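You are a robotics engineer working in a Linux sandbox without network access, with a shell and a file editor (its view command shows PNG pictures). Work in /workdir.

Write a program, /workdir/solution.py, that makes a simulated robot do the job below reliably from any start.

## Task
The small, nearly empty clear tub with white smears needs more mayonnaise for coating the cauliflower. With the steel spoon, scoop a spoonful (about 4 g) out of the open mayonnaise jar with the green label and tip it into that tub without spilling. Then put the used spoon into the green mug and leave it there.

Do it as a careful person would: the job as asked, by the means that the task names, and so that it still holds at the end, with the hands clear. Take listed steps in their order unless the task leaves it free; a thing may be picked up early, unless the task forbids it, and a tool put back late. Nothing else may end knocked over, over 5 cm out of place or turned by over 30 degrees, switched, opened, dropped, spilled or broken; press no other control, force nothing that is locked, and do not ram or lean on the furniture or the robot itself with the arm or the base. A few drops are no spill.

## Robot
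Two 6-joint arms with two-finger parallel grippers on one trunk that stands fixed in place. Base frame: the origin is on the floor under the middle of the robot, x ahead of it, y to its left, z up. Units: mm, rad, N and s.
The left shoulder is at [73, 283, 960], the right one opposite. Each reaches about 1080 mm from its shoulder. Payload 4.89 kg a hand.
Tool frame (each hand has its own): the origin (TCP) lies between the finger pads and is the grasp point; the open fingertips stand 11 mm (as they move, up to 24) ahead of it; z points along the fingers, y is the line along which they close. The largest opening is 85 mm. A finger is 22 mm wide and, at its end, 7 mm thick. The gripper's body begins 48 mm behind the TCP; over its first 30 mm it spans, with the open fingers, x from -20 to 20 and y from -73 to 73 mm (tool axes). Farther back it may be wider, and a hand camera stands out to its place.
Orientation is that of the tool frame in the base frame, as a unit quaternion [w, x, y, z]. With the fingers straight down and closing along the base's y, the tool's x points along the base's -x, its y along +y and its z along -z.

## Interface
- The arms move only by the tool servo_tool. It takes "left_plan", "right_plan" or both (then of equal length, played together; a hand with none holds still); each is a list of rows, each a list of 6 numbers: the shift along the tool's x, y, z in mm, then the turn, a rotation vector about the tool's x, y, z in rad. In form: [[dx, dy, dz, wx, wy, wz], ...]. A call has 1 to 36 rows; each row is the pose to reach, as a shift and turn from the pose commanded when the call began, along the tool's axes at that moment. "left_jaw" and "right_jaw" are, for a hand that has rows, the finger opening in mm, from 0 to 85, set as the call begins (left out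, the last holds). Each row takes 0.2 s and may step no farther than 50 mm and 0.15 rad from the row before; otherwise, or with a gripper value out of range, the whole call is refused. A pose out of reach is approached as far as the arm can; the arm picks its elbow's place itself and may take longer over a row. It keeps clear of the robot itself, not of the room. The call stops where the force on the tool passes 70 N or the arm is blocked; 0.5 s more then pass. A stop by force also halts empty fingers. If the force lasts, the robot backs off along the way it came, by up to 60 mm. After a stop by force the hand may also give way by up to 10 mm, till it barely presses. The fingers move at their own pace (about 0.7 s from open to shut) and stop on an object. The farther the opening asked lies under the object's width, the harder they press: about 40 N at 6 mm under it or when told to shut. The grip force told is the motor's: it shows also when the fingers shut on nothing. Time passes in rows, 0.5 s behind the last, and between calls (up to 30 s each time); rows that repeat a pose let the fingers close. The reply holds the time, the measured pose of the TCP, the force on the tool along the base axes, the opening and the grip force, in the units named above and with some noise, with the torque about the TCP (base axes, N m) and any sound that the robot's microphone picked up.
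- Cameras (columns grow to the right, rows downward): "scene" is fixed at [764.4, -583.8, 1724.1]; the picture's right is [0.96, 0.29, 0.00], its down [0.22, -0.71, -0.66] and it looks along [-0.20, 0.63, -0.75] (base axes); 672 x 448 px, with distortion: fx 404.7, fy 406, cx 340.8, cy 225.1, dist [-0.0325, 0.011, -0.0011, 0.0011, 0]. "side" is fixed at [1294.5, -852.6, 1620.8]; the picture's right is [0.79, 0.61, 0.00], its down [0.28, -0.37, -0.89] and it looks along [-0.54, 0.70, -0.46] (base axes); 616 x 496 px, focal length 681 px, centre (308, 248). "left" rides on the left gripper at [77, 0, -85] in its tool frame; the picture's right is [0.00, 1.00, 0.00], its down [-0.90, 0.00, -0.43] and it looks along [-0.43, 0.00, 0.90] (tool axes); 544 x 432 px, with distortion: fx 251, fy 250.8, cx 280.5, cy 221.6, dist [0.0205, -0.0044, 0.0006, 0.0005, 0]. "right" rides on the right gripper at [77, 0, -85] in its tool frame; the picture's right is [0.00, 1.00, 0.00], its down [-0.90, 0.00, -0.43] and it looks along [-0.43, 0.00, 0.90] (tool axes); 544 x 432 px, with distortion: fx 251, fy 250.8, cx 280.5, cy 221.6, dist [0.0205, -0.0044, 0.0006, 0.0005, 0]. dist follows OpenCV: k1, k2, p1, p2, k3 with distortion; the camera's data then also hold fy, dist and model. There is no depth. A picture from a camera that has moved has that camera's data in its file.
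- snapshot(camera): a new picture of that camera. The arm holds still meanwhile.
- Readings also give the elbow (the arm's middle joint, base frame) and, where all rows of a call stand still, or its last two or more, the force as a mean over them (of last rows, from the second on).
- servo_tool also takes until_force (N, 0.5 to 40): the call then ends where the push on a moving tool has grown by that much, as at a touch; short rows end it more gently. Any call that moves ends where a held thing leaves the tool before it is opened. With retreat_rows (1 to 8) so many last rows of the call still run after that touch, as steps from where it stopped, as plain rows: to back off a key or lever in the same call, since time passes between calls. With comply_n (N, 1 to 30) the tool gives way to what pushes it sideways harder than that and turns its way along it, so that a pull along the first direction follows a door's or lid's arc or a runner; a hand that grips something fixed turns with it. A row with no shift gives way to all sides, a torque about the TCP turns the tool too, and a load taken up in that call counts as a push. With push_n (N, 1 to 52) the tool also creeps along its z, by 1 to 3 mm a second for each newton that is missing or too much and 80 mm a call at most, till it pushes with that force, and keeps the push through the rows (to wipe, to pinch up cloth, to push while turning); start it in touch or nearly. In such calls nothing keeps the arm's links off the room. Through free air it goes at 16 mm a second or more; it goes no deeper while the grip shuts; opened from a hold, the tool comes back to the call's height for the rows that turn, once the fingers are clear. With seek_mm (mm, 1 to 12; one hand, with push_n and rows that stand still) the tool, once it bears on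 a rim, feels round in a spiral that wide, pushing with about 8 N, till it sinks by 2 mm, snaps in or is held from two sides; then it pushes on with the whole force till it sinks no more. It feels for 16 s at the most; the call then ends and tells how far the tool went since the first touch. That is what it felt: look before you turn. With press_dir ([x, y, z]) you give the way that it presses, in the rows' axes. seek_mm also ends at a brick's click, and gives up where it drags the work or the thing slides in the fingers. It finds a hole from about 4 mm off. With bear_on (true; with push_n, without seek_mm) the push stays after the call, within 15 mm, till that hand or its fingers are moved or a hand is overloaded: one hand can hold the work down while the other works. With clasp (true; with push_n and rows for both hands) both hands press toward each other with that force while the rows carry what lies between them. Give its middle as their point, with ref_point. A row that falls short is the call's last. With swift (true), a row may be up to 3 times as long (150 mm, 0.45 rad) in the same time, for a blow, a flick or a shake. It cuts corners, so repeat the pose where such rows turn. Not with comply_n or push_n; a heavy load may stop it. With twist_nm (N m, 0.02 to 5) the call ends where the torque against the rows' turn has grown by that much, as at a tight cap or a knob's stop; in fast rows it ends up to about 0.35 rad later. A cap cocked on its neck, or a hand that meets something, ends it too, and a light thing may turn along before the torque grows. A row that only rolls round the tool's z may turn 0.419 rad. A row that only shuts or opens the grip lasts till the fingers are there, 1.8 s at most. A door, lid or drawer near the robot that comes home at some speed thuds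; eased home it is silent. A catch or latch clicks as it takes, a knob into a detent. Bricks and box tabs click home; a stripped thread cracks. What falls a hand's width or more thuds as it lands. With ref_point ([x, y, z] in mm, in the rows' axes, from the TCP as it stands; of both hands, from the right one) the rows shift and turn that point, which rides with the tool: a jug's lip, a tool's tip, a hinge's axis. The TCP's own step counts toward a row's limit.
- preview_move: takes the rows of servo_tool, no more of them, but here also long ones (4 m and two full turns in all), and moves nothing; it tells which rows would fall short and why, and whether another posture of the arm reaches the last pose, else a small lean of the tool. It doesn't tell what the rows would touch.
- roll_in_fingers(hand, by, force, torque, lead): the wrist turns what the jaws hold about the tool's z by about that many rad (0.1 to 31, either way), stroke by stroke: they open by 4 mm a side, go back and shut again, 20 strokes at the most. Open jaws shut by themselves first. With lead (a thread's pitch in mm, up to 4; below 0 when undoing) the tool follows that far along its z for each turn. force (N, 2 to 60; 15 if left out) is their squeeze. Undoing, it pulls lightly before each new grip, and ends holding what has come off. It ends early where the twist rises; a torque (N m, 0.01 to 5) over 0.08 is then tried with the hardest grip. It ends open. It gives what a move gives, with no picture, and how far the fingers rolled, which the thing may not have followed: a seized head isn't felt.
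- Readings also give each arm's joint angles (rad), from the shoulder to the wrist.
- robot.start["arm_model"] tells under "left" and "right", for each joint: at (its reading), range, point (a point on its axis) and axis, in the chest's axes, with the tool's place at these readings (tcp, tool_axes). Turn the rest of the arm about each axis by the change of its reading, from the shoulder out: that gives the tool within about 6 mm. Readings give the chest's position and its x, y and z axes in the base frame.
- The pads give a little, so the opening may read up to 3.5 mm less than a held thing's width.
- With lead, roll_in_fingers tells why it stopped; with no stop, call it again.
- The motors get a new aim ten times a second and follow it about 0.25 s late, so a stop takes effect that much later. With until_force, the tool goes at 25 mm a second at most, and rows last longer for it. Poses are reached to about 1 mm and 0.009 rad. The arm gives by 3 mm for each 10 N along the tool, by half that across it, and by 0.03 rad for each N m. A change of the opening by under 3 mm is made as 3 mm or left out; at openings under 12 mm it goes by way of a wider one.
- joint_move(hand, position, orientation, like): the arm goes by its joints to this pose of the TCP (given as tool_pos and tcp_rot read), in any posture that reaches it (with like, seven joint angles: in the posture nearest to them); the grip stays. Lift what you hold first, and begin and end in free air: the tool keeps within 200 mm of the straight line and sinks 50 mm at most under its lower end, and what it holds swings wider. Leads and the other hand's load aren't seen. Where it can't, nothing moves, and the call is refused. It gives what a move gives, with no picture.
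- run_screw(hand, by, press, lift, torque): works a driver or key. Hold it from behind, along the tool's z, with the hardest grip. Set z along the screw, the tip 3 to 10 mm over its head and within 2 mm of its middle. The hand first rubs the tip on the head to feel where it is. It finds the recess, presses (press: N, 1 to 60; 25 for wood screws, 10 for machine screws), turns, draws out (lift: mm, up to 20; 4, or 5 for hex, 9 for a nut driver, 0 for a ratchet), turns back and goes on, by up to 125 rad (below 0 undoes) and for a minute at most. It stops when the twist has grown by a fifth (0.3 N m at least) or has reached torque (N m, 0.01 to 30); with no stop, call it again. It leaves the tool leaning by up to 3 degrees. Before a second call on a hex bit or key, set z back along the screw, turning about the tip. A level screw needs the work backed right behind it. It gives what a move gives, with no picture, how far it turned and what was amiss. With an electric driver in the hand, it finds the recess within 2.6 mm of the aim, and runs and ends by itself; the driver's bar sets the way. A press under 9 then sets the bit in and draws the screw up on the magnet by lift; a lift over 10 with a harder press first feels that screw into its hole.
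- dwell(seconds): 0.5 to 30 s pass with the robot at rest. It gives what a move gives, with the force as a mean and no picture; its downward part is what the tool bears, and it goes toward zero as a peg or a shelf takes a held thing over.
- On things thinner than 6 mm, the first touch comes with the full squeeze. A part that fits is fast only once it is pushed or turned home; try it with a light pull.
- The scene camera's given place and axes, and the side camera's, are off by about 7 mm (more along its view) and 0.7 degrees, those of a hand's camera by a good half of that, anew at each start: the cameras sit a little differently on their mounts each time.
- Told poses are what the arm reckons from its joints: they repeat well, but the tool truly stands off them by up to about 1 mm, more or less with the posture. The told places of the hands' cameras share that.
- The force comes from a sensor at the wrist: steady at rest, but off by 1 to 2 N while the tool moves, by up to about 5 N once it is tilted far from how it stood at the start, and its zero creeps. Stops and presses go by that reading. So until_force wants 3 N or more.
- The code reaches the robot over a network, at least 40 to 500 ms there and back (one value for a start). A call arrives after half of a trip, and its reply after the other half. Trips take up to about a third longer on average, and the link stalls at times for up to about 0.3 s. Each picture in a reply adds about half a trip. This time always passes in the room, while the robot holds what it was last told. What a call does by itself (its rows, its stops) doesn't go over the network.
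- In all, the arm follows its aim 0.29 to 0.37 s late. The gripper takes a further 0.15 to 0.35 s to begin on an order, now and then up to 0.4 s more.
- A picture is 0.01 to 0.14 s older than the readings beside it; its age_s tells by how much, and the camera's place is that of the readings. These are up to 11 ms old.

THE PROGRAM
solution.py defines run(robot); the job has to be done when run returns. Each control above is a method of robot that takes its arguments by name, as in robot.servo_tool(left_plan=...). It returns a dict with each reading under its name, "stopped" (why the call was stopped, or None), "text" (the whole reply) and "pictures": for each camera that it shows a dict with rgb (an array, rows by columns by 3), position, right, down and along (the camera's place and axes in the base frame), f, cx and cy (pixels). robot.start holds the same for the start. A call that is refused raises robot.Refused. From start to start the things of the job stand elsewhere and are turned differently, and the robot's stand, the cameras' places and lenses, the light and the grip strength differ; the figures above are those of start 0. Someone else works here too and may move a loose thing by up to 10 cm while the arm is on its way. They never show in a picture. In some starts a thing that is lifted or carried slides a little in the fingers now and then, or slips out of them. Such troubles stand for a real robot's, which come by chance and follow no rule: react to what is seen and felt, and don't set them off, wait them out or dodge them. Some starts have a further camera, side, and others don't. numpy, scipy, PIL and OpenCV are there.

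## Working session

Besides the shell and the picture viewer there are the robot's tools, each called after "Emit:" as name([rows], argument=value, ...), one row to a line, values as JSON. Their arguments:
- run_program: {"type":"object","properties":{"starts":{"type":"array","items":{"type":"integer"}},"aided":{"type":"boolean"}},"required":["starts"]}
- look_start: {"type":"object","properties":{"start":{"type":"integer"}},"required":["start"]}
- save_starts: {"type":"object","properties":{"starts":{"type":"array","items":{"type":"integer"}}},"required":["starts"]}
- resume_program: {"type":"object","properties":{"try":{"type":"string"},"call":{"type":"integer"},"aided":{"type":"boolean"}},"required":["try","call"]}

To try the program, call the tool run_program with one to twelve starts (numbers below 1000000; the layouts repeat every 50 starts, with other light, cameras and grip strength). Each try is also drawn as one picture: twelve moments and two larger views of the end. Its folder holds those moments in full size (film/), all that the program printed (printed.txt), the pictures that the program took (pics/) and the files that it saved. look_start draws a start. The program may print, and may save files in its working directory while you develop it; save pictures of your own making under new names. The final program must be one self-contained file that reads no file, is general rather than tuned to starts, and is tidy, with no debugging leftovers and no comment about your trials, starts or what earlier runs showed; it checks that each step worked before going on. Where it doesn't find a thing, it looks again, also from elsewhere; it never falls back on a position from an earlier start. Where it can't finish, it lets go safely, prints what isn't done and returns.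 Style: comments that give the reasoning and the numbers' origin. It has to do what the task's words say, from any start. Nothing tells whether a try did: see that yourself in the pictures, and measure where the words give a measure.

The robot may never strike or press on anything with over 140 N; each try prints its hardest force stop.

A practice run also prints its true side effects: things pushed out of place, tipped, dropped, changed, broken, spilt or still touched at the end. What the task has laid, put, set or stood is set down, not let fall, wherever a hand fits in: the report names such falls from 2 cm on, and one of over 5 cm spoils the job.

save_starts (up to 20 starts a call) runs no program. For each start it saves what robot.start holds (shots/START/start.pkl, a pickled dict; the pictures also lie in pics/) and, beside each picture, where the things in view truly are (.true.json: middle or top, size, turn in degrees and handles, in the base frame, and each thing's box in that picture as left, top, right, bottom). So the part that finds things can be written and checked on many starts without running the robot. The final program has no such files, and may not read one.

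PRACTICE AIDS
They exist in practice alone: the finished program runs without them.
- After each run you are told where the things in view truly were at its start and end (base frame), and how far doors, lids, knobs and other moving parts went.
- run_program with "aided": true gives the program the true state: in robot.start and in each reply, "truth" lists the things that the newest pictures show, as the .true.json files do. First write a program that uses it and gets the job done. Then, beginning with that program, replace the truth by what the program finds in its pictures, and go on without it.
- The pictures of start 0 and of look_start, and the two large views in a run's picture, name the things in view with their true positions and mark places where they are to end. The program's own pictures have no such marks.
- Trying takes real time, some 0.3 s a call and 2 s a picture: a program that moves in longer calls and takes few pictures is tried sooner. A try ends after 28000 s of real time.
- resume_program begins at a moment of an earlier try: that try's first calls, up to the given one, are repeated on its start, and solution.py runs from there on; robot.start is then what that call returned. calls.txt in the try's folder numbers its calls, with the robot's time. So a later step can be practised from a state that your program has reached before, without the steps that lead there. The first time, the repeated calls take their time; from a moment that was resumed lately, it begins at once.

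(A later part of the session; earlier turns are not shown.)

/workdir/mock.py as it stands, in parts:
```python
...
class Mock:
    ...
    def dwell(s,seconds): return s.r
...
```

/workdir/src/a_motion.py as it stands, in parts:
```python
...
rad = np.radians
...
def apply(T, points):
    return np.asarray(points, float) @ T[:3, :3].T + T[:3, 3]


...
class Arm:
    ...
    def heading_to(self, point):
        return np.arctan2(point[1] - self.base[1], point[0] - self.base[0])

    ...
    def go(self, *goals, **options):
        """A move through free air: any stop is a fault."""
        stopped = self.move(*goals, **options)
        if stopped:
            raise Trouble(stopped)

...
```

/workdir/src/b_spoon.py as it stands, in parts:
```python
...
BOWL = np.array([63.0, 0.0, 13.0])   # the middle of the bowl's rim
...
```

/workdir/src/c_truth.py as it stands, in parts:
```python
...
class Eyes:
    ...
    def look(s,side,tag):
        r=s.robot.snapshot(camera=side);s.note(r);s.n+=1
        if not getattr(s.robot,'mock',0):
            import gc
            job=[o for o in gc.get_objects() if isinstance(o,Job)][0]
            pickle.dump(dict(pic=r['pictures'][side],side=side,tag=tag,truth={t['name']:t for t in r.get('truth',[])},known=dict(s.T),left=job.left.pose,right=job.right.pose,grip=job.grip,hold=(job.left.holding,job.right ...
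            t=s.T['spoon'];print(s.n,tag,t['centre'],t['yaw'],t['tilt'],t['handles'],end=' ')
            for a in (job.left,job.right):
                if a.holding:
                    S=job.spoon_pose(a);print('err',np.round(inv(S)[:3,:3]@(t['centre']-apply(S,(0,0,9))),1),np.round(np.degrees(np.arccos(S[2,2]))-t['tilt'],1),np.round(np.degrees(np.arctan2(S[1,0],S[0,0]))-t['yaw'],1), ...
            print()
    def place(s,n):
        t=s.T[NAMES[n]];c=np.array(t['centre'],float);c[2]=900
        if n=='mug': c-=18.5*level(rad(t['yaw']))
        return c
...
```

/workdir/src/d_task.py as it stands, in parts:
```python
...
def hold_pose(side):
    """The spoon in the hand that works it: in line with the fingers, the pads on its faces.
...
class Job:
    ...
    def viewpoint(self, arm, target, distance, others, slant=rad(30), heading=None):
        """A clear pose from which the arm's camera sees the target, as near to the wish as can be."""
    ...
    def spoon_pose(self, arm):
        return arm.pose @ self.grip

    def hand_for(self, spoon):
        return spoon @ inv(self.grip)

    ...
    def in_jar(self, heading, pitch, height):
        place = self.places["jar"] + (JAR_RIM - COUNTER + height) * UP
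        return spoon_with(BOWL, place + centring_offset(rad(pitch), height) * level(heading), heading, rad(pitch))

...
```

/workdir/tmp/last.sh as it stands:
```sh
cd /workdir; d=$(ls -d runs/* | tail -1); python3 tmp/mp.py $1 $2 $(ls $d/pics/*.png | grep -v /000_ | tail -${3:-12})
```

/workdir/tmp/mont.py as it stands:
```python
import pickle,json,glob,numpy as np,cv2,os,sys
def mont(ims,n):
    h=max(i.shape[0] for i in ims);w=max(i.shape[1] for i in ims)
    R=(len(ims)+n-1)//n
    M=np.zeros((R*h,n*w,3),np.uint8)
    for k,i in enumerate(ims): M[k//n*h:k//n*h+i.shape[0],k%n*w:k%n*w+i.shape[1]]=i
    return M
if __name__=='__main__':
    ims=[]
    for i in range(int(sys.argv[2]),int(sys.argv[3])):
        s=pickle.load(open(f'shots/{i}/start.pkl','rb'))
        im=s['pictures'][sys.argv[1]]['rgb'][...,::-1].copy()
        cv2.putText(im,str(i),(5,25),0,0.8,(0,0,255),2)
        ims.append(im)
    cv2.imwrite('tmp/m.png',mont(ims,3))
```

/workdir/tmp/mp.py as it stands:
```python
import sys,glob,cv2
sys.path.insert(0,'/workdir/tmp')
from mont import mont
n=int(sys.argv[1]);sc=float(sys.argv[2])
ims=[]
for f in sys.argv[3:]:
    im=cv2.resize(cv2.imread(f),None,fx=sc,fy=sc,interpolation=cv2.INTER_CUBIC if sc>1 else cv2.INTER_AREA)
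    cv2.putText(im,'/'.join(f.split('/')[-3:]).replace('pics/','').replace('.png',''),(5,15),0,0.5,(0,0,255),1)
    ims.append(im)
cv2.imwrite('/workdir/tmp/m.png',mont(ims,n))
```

View /workdir/tmp/m1.png

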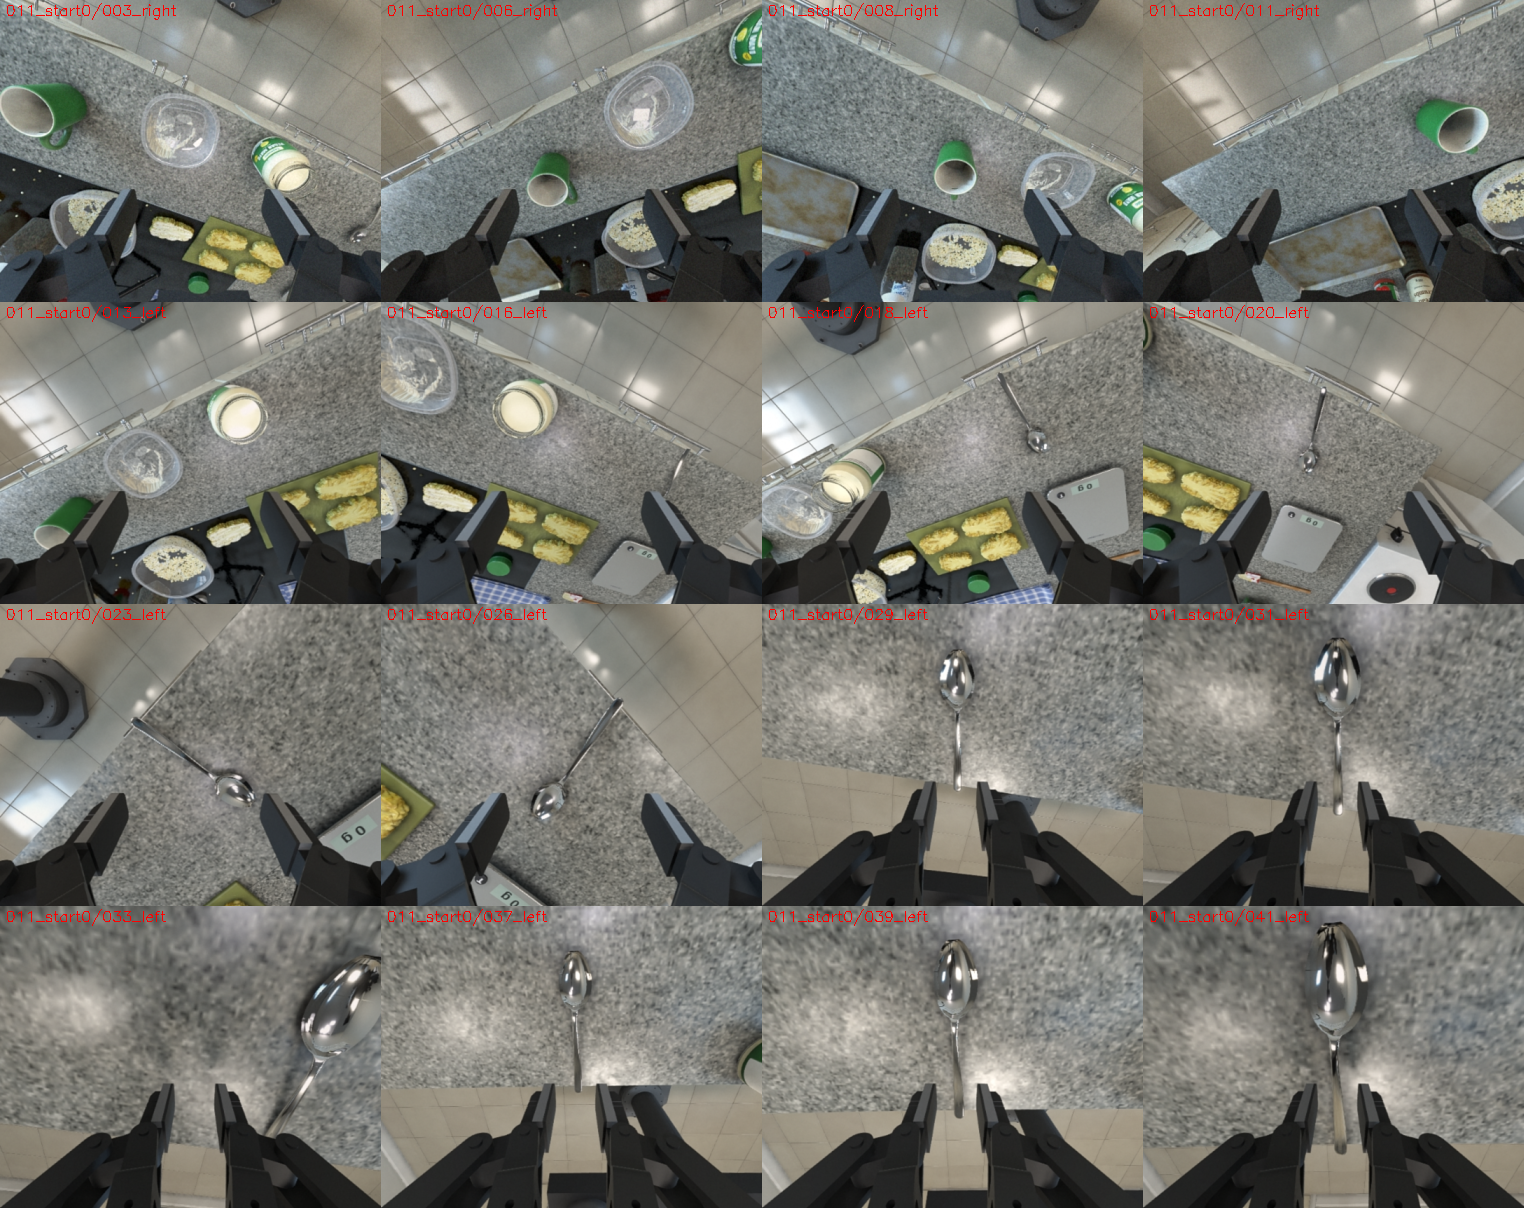

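View /workdir/tmp/m2.png

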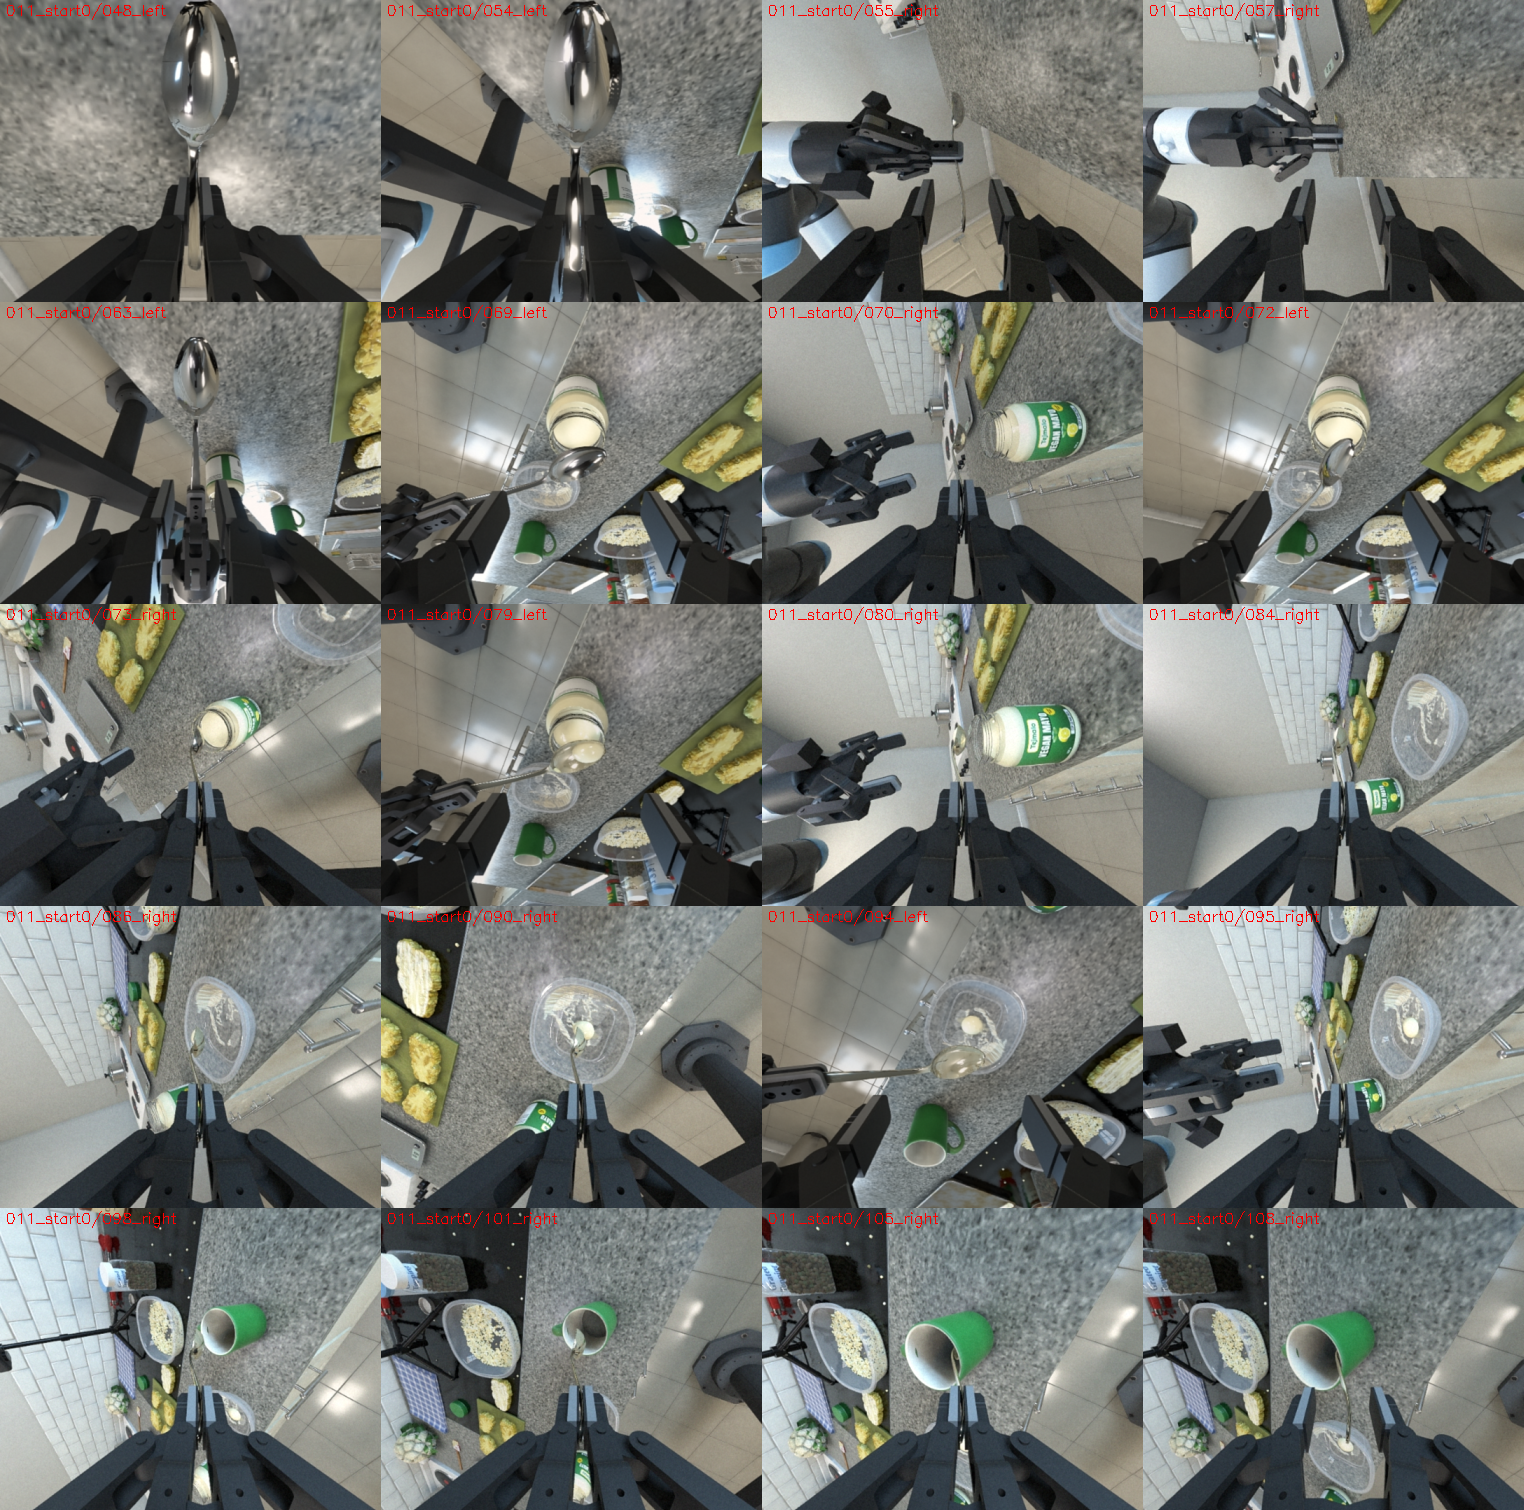

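```bash
cd /workdir && cat > tmp/crop.py <<'E'
import sys,cv2,numpy as np
sys.path.insert(0,'/workdir/tmp')
from mont import mont
# crop.py NCOLS HALF SCALE file:x:y ...
n=int(sys.argv[1]);h=int(sys.argv[2]);sc=float(sys.argv[3]);ims=[]
for a in sys.argv[4:]:
    f,x,y=a.split(':');x=int(x);y=int(y)
    im=cv2.copyMakeBorder(cv2.imread(f),h,h,h,h,0)[y:y+2*h,x:x+2*h]
    im=cv2.resize(im,None,fx=sc,fy=sc,interpolation=cv2.INTER_CUBIC)
    cv2.putText(im,'/'.join(f.split('/')[-3:]).replace('pics/','').replace('.png',''),(5,15),0,0.5,(0,0,255),1)
    ims.append(im)
cv2.imwrite('/workdir/tmp/m.png',mont(ims,n))
E
d=runs/011_start0/pics; e=runs/011_start10/pics; python3 tmp/crop.py 3 70 3.5 $d/079_left.png:275:215 $d/094_left.png:290:190 $d/095_right.png:370:175 $e/079_left.png:275:215 $e/095_left.png:290:190 $e/091_right.png:290:175; cat runs/011_start0/calls.txt | cut -c1-200 | head -50
```

```text
1 1.6 s servo_tool
2 3.9 s servo_tool
3 4.0 s snapshot
4 6.4 s servo_tool
5 6.5 s snapshot
6 9.0 s servo_tool
7 9.0 s snapshot
8 11.4 s servo_tool
9 11.5 s snapshot
10 14.1 s servo_tool
11 14.2 s snapshot
12 16.6 s servo_tool
13 16.6 s snapshot
14 19.1 s servo_tool
15 19.1 s snapshot
16 21.5 s servo_tool
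17 21.6 s snapshot
18 24.7 s servo_tool
19 24.8 s snapshot
20 28.2 s servo_tool
21 28.2 s snapshot
22 33.2 s servo_tool
23 33.3 s snapshot
24 34.5 s servo_tool
25 34.6 s snapshot
26 36.0 s servo_tool
27 36.0 s snapshot
28 37.4 s servo_tool
29 38.6 s servo_tool
30 38.7 s snapshot
31 39.9 s servo_tool
32 39.9 s snapshot
33 41.3 s servo_tool
34 41.4 s snapshot
35 42.6 s servo_tool
36 44.4 s servo_tool
37 45.3 s servo_tool
38 47.6 s servo_tool
39 49.0 s servo_tool
40 49.1 s snapshot
41 57.1 s servo_tool
42 61.2 s servo_tool
43 68.2 s servo_tool
44 68.3 s snapshot
45 68.4 s snapshot
46 70.4 s servo_tool
47 70.5 s snapshot
48 72.1 s servo_tool
49 74.6 s servo_tool
50 76.9 s servo_tool
```

View /workdir/tmp/m.png

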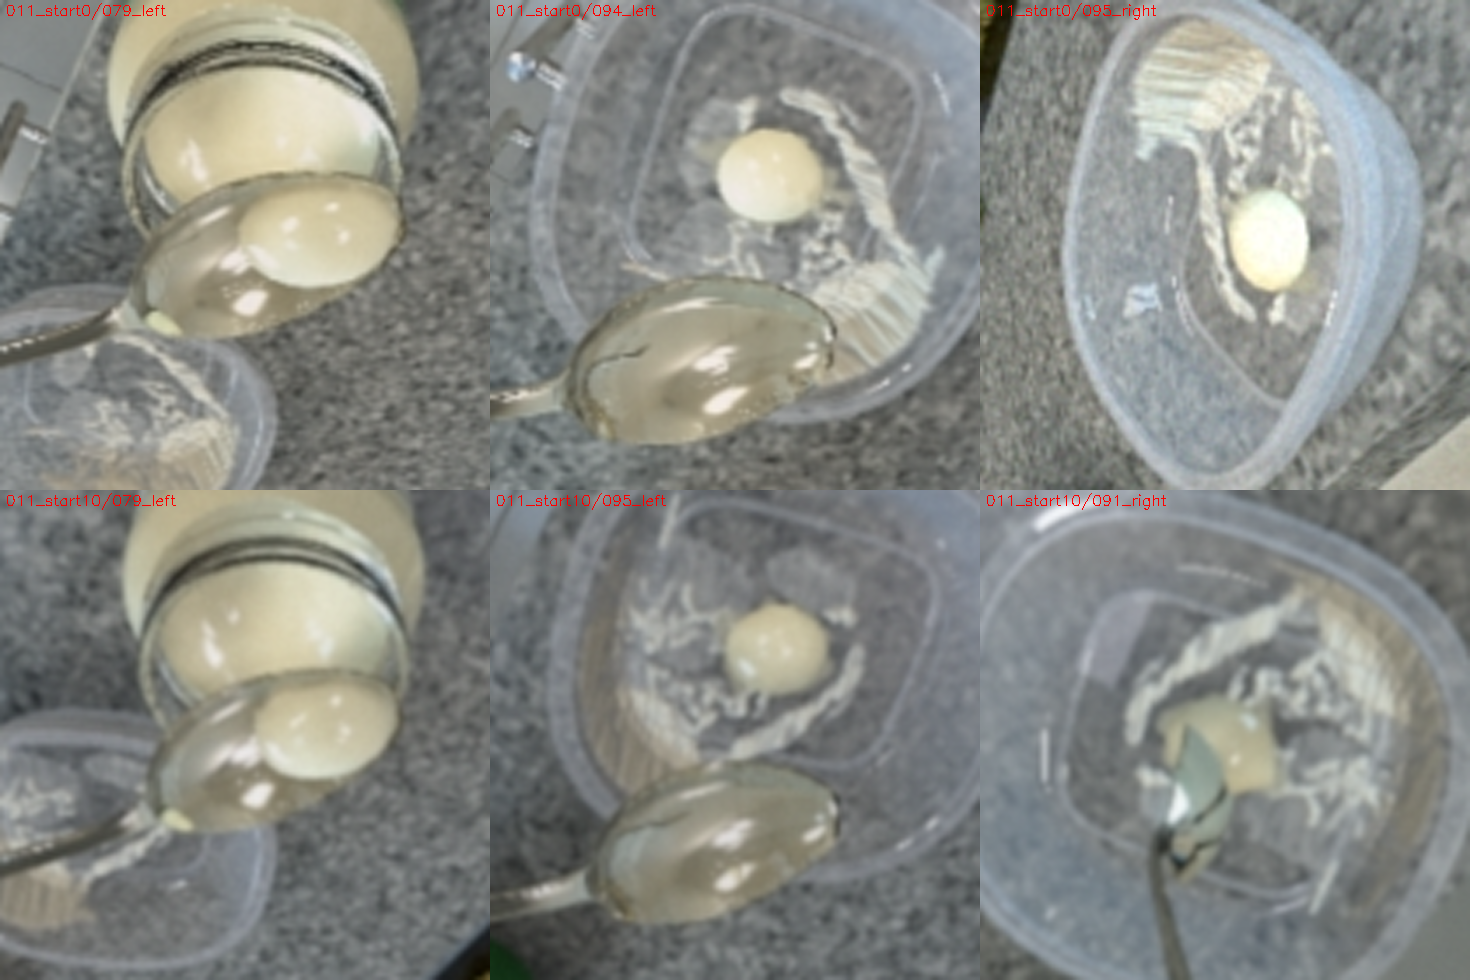

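```bash
cd /workdir && sed -n 50,95p runs/011_start10/calls.txt | tr '\n' ';'; echo; cat runs/011_start10/pics/072_left.json; cat shots/0/pics/000_scene.true.json | head -c 1200; cat mk.py
```

```text
50 73.3 s servo_tool;51 74.9 s servo_tool;52 75.0 s snapshot;53 79.5 s servo_tool;54 82.6 s servo_tool;55 85.4 s servo_tool;56 85.5 s snapshot;57 85.7 s snapshot;58 88.1 s servo_tool;59 88.2 s snapshot;60 88.4 s snapshot;61 91.5 s servo_tool;62 96.9 s servo_tool;63 99.0 s dwell;64 99.1 s snapshot;65 99.2 s snapshot;66 102.1 s servo_tool;67 105.3 s servo_tool;68 105.4 s snapshot;69 107.4 s servo_tool;70 107.5 s snapshot;71 111.2 s servo_tool;72 113.8 s dwell;73 113.9 s snapshot;74 117.1 s servo_tool;75 120.5 s servo_tool;76 120.6 s snapshot;77 120.8 s snapshot;78 124.2 s servo_tool;79 126.6 s servo_tool;80 126.8 s snapshot;81 128.6 s servo_tool;82 128.7 s snapshot;83 131.3 s servo_tool;84 133.2 s servo_tool;85 134.8 s servo_tool;86 134.9 s snapshot;87 137.1 s servo_tool;88 137.2 s snapshot;89 139.0 s servo_tool;90 139.2 s snapshot;91 143.4 s servo_tool;
{"position": [611.1, 268.8, 1200.8], "right": [0.8916, 0.4528, -0.0071], "down": [0.3522, -0.6834, 0.6396], "along": [0.2847, -0.5727, -0.7687], "f": 251.0, "cx": 280.5, "cy": 221.6, "fy": 250.8, "dist": [0.0205, -0.0044, 0.0006, 0.0005, 0], "model": "radial", "age_s": 0.035}{"time_s": 0.0, "things": [{"name": "spoon", "centre": [715.0, 528.0, 909.0], "size": [189.0, 39.0, 18.0], "yaw": 10.0, "tilt": 0, "foot_top_z": [900.0, 918.0], "handles": [[689.0, 523.0, 908.0]], "box": [394, 143, 453, 151]}, {"name": "vegan mayonnaise jar", "centre": [673.0, 177.0, 963.0], "size": [84.0, 84.0, 126.0], "yaw": -27.0, "tilt": 0, "foot_top_z": [900.0, 1026.0], "box": [372, 179, 406, 232]}, {"name": "mayonnaise tub", "centre": [704.0, -28.0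, 920.0], "size": [152.0, 149.0, 40.0], "yaw": 104.0, "tilt": 0, "foot_top_z": [900.0, 940.0], "box": [350, 249, 414, 304]}, {"name": "mug", "centre": [769.0, -249.0, 947.0], "size": [116.0, 78.0, 95.0], "yaw": 22.0, "tilt": 0, "foot_top_z": [900.0, 995.0], "handles": [[818.0, -230.0, 955.0]], "box": [359, 341, 419, 398]}]}import sys
open('solution.py','w').write(open('lib0.py').read()+open(sys.argv[1]).read().replace('PATH',sys.argv[2]))
```

```bash
cd /workdir && sed -i "s/if not getattr(s.robot,'mock',0):/if type(s.robot).__name__!='Mock':/" src/c_truth.py && cp solution.py tmp/solution_aided_v1.py && cat > x1.py <<'E'

def resume_job(robot):
    print([k for k in robot.start.keys()])
    job=Job(robot)
    job.eyes.look('left','a');job.eyes.look('right','a')
    job.places['jar']=job.eyes.place('jar');job.edge=job.places['jar'][0]-120
    job.grip=hold_pose(-1);job.right.holding=True
    return job
def run(robot):
    job=resume_job(robot);L,R=job.left,job.right
    S=job.spoon_pose(R);h=np.arctan2(S[1,0],S[0,0]);pivot=apply(job.grip,BOWL)
    H=lambda p,z: job.hand_for(job.in_jar(h,p,z))
    show=H(0,30);target=apply(show@job.grip,BOWL)
    away=L.pose
    near=job.viewpoint(L,target,130,[show],slant=rad(20),heading=L.heading_to(target)-rad(40))
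    print(near)
    for depth in DEPTHS:
        st=STROKE(depth)
        R.go(H(*st[0]),step=10)
        job.eyes.look('right','deep%d'%-depth)
        R.go(*[H(*s) for s in st[1:]],step=6,pivot=pivot)
        R.go(show,step=6,pivot=pivot)
        L.go(near)
        job.eyes.look('left','load%d'%-depth)
        L.go(away)
        if depth==DEPTHS[-1]: break
        R.go(H(30,30),H(58,20),H(80,5),step=10,pivot=pivot)
        robot.dwell(seconds=2)
        R.go(H(58,10),step=10,pivot=pivot)
DEPTHS=[-22,-26,-30,-34,-38,-42,-46]
def STROKE(d):
    return [(58,d)]+[(p,max(z,d)) for p,z in [(48,d+10*min(1,(-22-d)/24)),(40,-27),(33,-18),(28,-8),(24,2),(15,14)]]
E
cat src/a_motion.py src/b_spoon.py src/c_truth.py src/d_task.py x1.py > solution.py
```

```text
(no output)
```

Emit:
resume_program(try="runs/011_start10", call=60, aided=true)

```text
start 10: the program crashed; ended at 226 s after 63 calls; force stops 0; side effects: none; picture: runs/012_start10/film.png
truly, at the start (base frame, mm): spoon middle [638.0, 428.0, 909.0], turned -83.0 degrees; vegan mayonnaise jar middle [665.0, 159.0, 963.0], turned 26.0 degrees; mayonnaise tub middle [670.0, -18.0, 920.0], turned 17.0 degrees; mug middle [628.0, -212.0, 947.0], turned 122.0 degrees
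truly, at the end (base frame, mm): spoon middle [667.0, 147.0, 993.0], turned 125.0 degrees; vegan mayonnaise jar middle [665.0, 159.0, 963.0], turned 26.0 degrees; mayonnaise tub middle [670.0, -18.0, 920.0], turned 17.0 degrees; mug middle [628.0, -212.0, 947.0], turned 122.0 degrees; narrow cauliflower slice middle [900.0, 118.0, 915.0], turned -82.0 degrees; big cauliflower slice middle [897.0, 260.0, 915.0], turned 82.0 degrees; chopping board middle [947.0, 188.0, 903.0], turned -90.0 degrees; mayonnaise-coated cauliflower slice middle [935.0, -39.0, 908.0], turned -84.0 degrees; small cauliflower slice middle [997.0, 125.0, 915.0], turned -100.0 degrees; broad cauliflower slice middle [995.0, 262.0, 915.0], turned 96.0 degrees; kitchen scale tare button middle [884.0, 455.0, 919.0], slid to -0.0 (shut 0.0, open 2.0)
truly, parts that move: kitchen scale tare button slides from 0 (shut) to 2 (open) mm: -0 at the start, -0 to -0 on the way, -0 at the end; top left drawer unit drawer slides from 0 (shut) to 475 (open) mm: 0 at the start, 0 to 0 on the way, 0 at the end; second left drawer unit drawer slides from 0 (shut) to 475 (open) mm: 0 at the start, 0 to 0 on the way, 0 at the end; cooker oven dial turns from 0 (shut) to 260 (open) degrees: 0 at the start, 0 to 0 on the way, 0 at the end; third left drawer unit drawer slides from 0 (shut) to 475 (open) mm: 0 at the start, 0 to 0 on the way, 0 at the end
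orce', 'right_torque', 'right_opening', 'right_grasp_force', 'right_joint angles', 'right_elbow', 'chest position', 'chest axes', 'taken', 'truth', 'pictures', 'arm_model']
1 a [641.0, 129.0, 1116.0] 48.0 59 [[632.0, 119.0, 1138.0]] 
2 a [641.0, 129.0, 1116.0] 48.0 59 [[632.0, 119.0, 1138.0]] 
[[-4.70945290e-01  8.80953039e-01 -4.61765894e-02  6.90617938e+02]
 [ 8.76748602e-01  4.73203702e-01  8.59659521e-02  1.51542949e+02]
 [ 9.75828998e-02  1.31838984e-16 -9.95227400e-01  1.08608027e+03]
 [ 0.00000000e+00  0.00000000e+00  0.00000000e+00  1.00000000e+00]]
3 deep22 [641.0, 129.0, 1054.0] 48.0 59 [[632.0, 119.0, 1076.0]] err [-0.3 -4.5 -2.6] -0.9 -4.8 3.6
4 load22 [637.0, 125.0, 1049.0] 46.0 2 [[618.0, 106.0, 1049.0]] err [-0.7 -5.8 -2.5] -1.8 -2.3 3.6
5 deep26 [642.0, 129.0, 1050.0] 48.0 59 [[632.0, 118.0, 1072.0]] err [ 0.1 -5.  -2. ] -1.0 -4.4 3.6
6 load26 [637.0, 125.0, 1050.0] 46.0 2 [[619.0, 106.0, 1050.0]] err [-0.9 -5.2 -2.7] -1.8 -2.1 3.6
7 deep30 [643.0, 128.0, 1046.0] 53.0 60 [[634.0, 117.0, 1068.0]] err [ 0.4 -7.9 -3. ] -2.1 -9.2 3.1
8 load30 [639.0, 124.0, 1048.0] 48.0 3 [[621.0, 104.0, 1049.0]] err [ 0.1 -7.8 -3.8] -2.7 -4.4 3.1
9 deep34 [643.0, 127.0, 1041.0] 53.0 60 [[634.0, 116.0, 1063.0]] err [ 0.4 -8.1 -3.4] -2.2 -9.5 3.1
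10 load34 [639.0, 124.0, 1048.0] 49.0 4 [[622.0, 104.0, 1048.0]] err [ 0.3 -7.  -3.7] -3.9 -5.3 3.1
11 deep38 [642.0, 129.0, 1037.0] 55.0 60 [[634.0, 118.0, 1059.0]] err [ 0.4 -7.  -3.3] -2.0 -10.5 3.1
12 load38 [640.0, 125.0, 1049.0] 49.0 3 [[622.0, 105.0, 1049.0]] err [ 0.7 -6.9 -3.6] -2.6 -5.5 3.1
13 deep42 [643.0, 130.0, 1033.0] 56.0 61 [[636.0, 118.0, 1055.0]] err [ 0.7 -5.6 -4. ] -3.0 -12.6 3.1
14 load42 [636.0, 127.0, 1044.0] 53.0 6 [[620.0, 106.0, 1046.0]] err [ 0.  -3.4 -7.9] -5.8 -9.2 2.3
Traceback (most recent call last):
  File "solution.py", line 651, in run
    R.go(H(*st[0]),step=10)
    ~~~~^^^^^^^^^^^^^^^^^^^
  File "solution.py", line 212, in go
    stopped = self.move(*goals, **options)
  File "solution.py", line 193, in move
    stopped = self.play([row_to(self.pose, T).tolist() for T in poses[k:k + 36]], **options)
  File "solution.py", line 207, in play
    raise SpoonLost("the spoon slipped out of the %s hand" % self.side)
<run_path>.SpoonLost: the spoon slipped out of the right hand
```

```bash
cd /workdir && ls runs/012_start10 && tmp/last.sh 4 0.7 14; cp tmp/m.png tmp/m1.png; python3 tmp/crop.py 3 80 3 $(ls runs/012_start10/pics/*left.png | tail -6 | sed 's/$/:280:215/')
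```

```text
calls.txt
film
film.png
pics
printed.txt
solution.py
v01_a_left.pkl
v02_a_right.pkl
v03_deep22_right.pkl
v04_load22_left.pkl
v05_deep26_right.pkl
v06_load26_left.pkl
v07_deep30_right.pkl
v08_load30_left.pkl
v09_deep34_right.pkl
v10_load34_left.pkl
v11_deep38_right.pkl
v12_load38_left.pkl
v13_deep42_right.pkl
v14_load42_left.pklbash: tmp/last.sh: Permission denied
```

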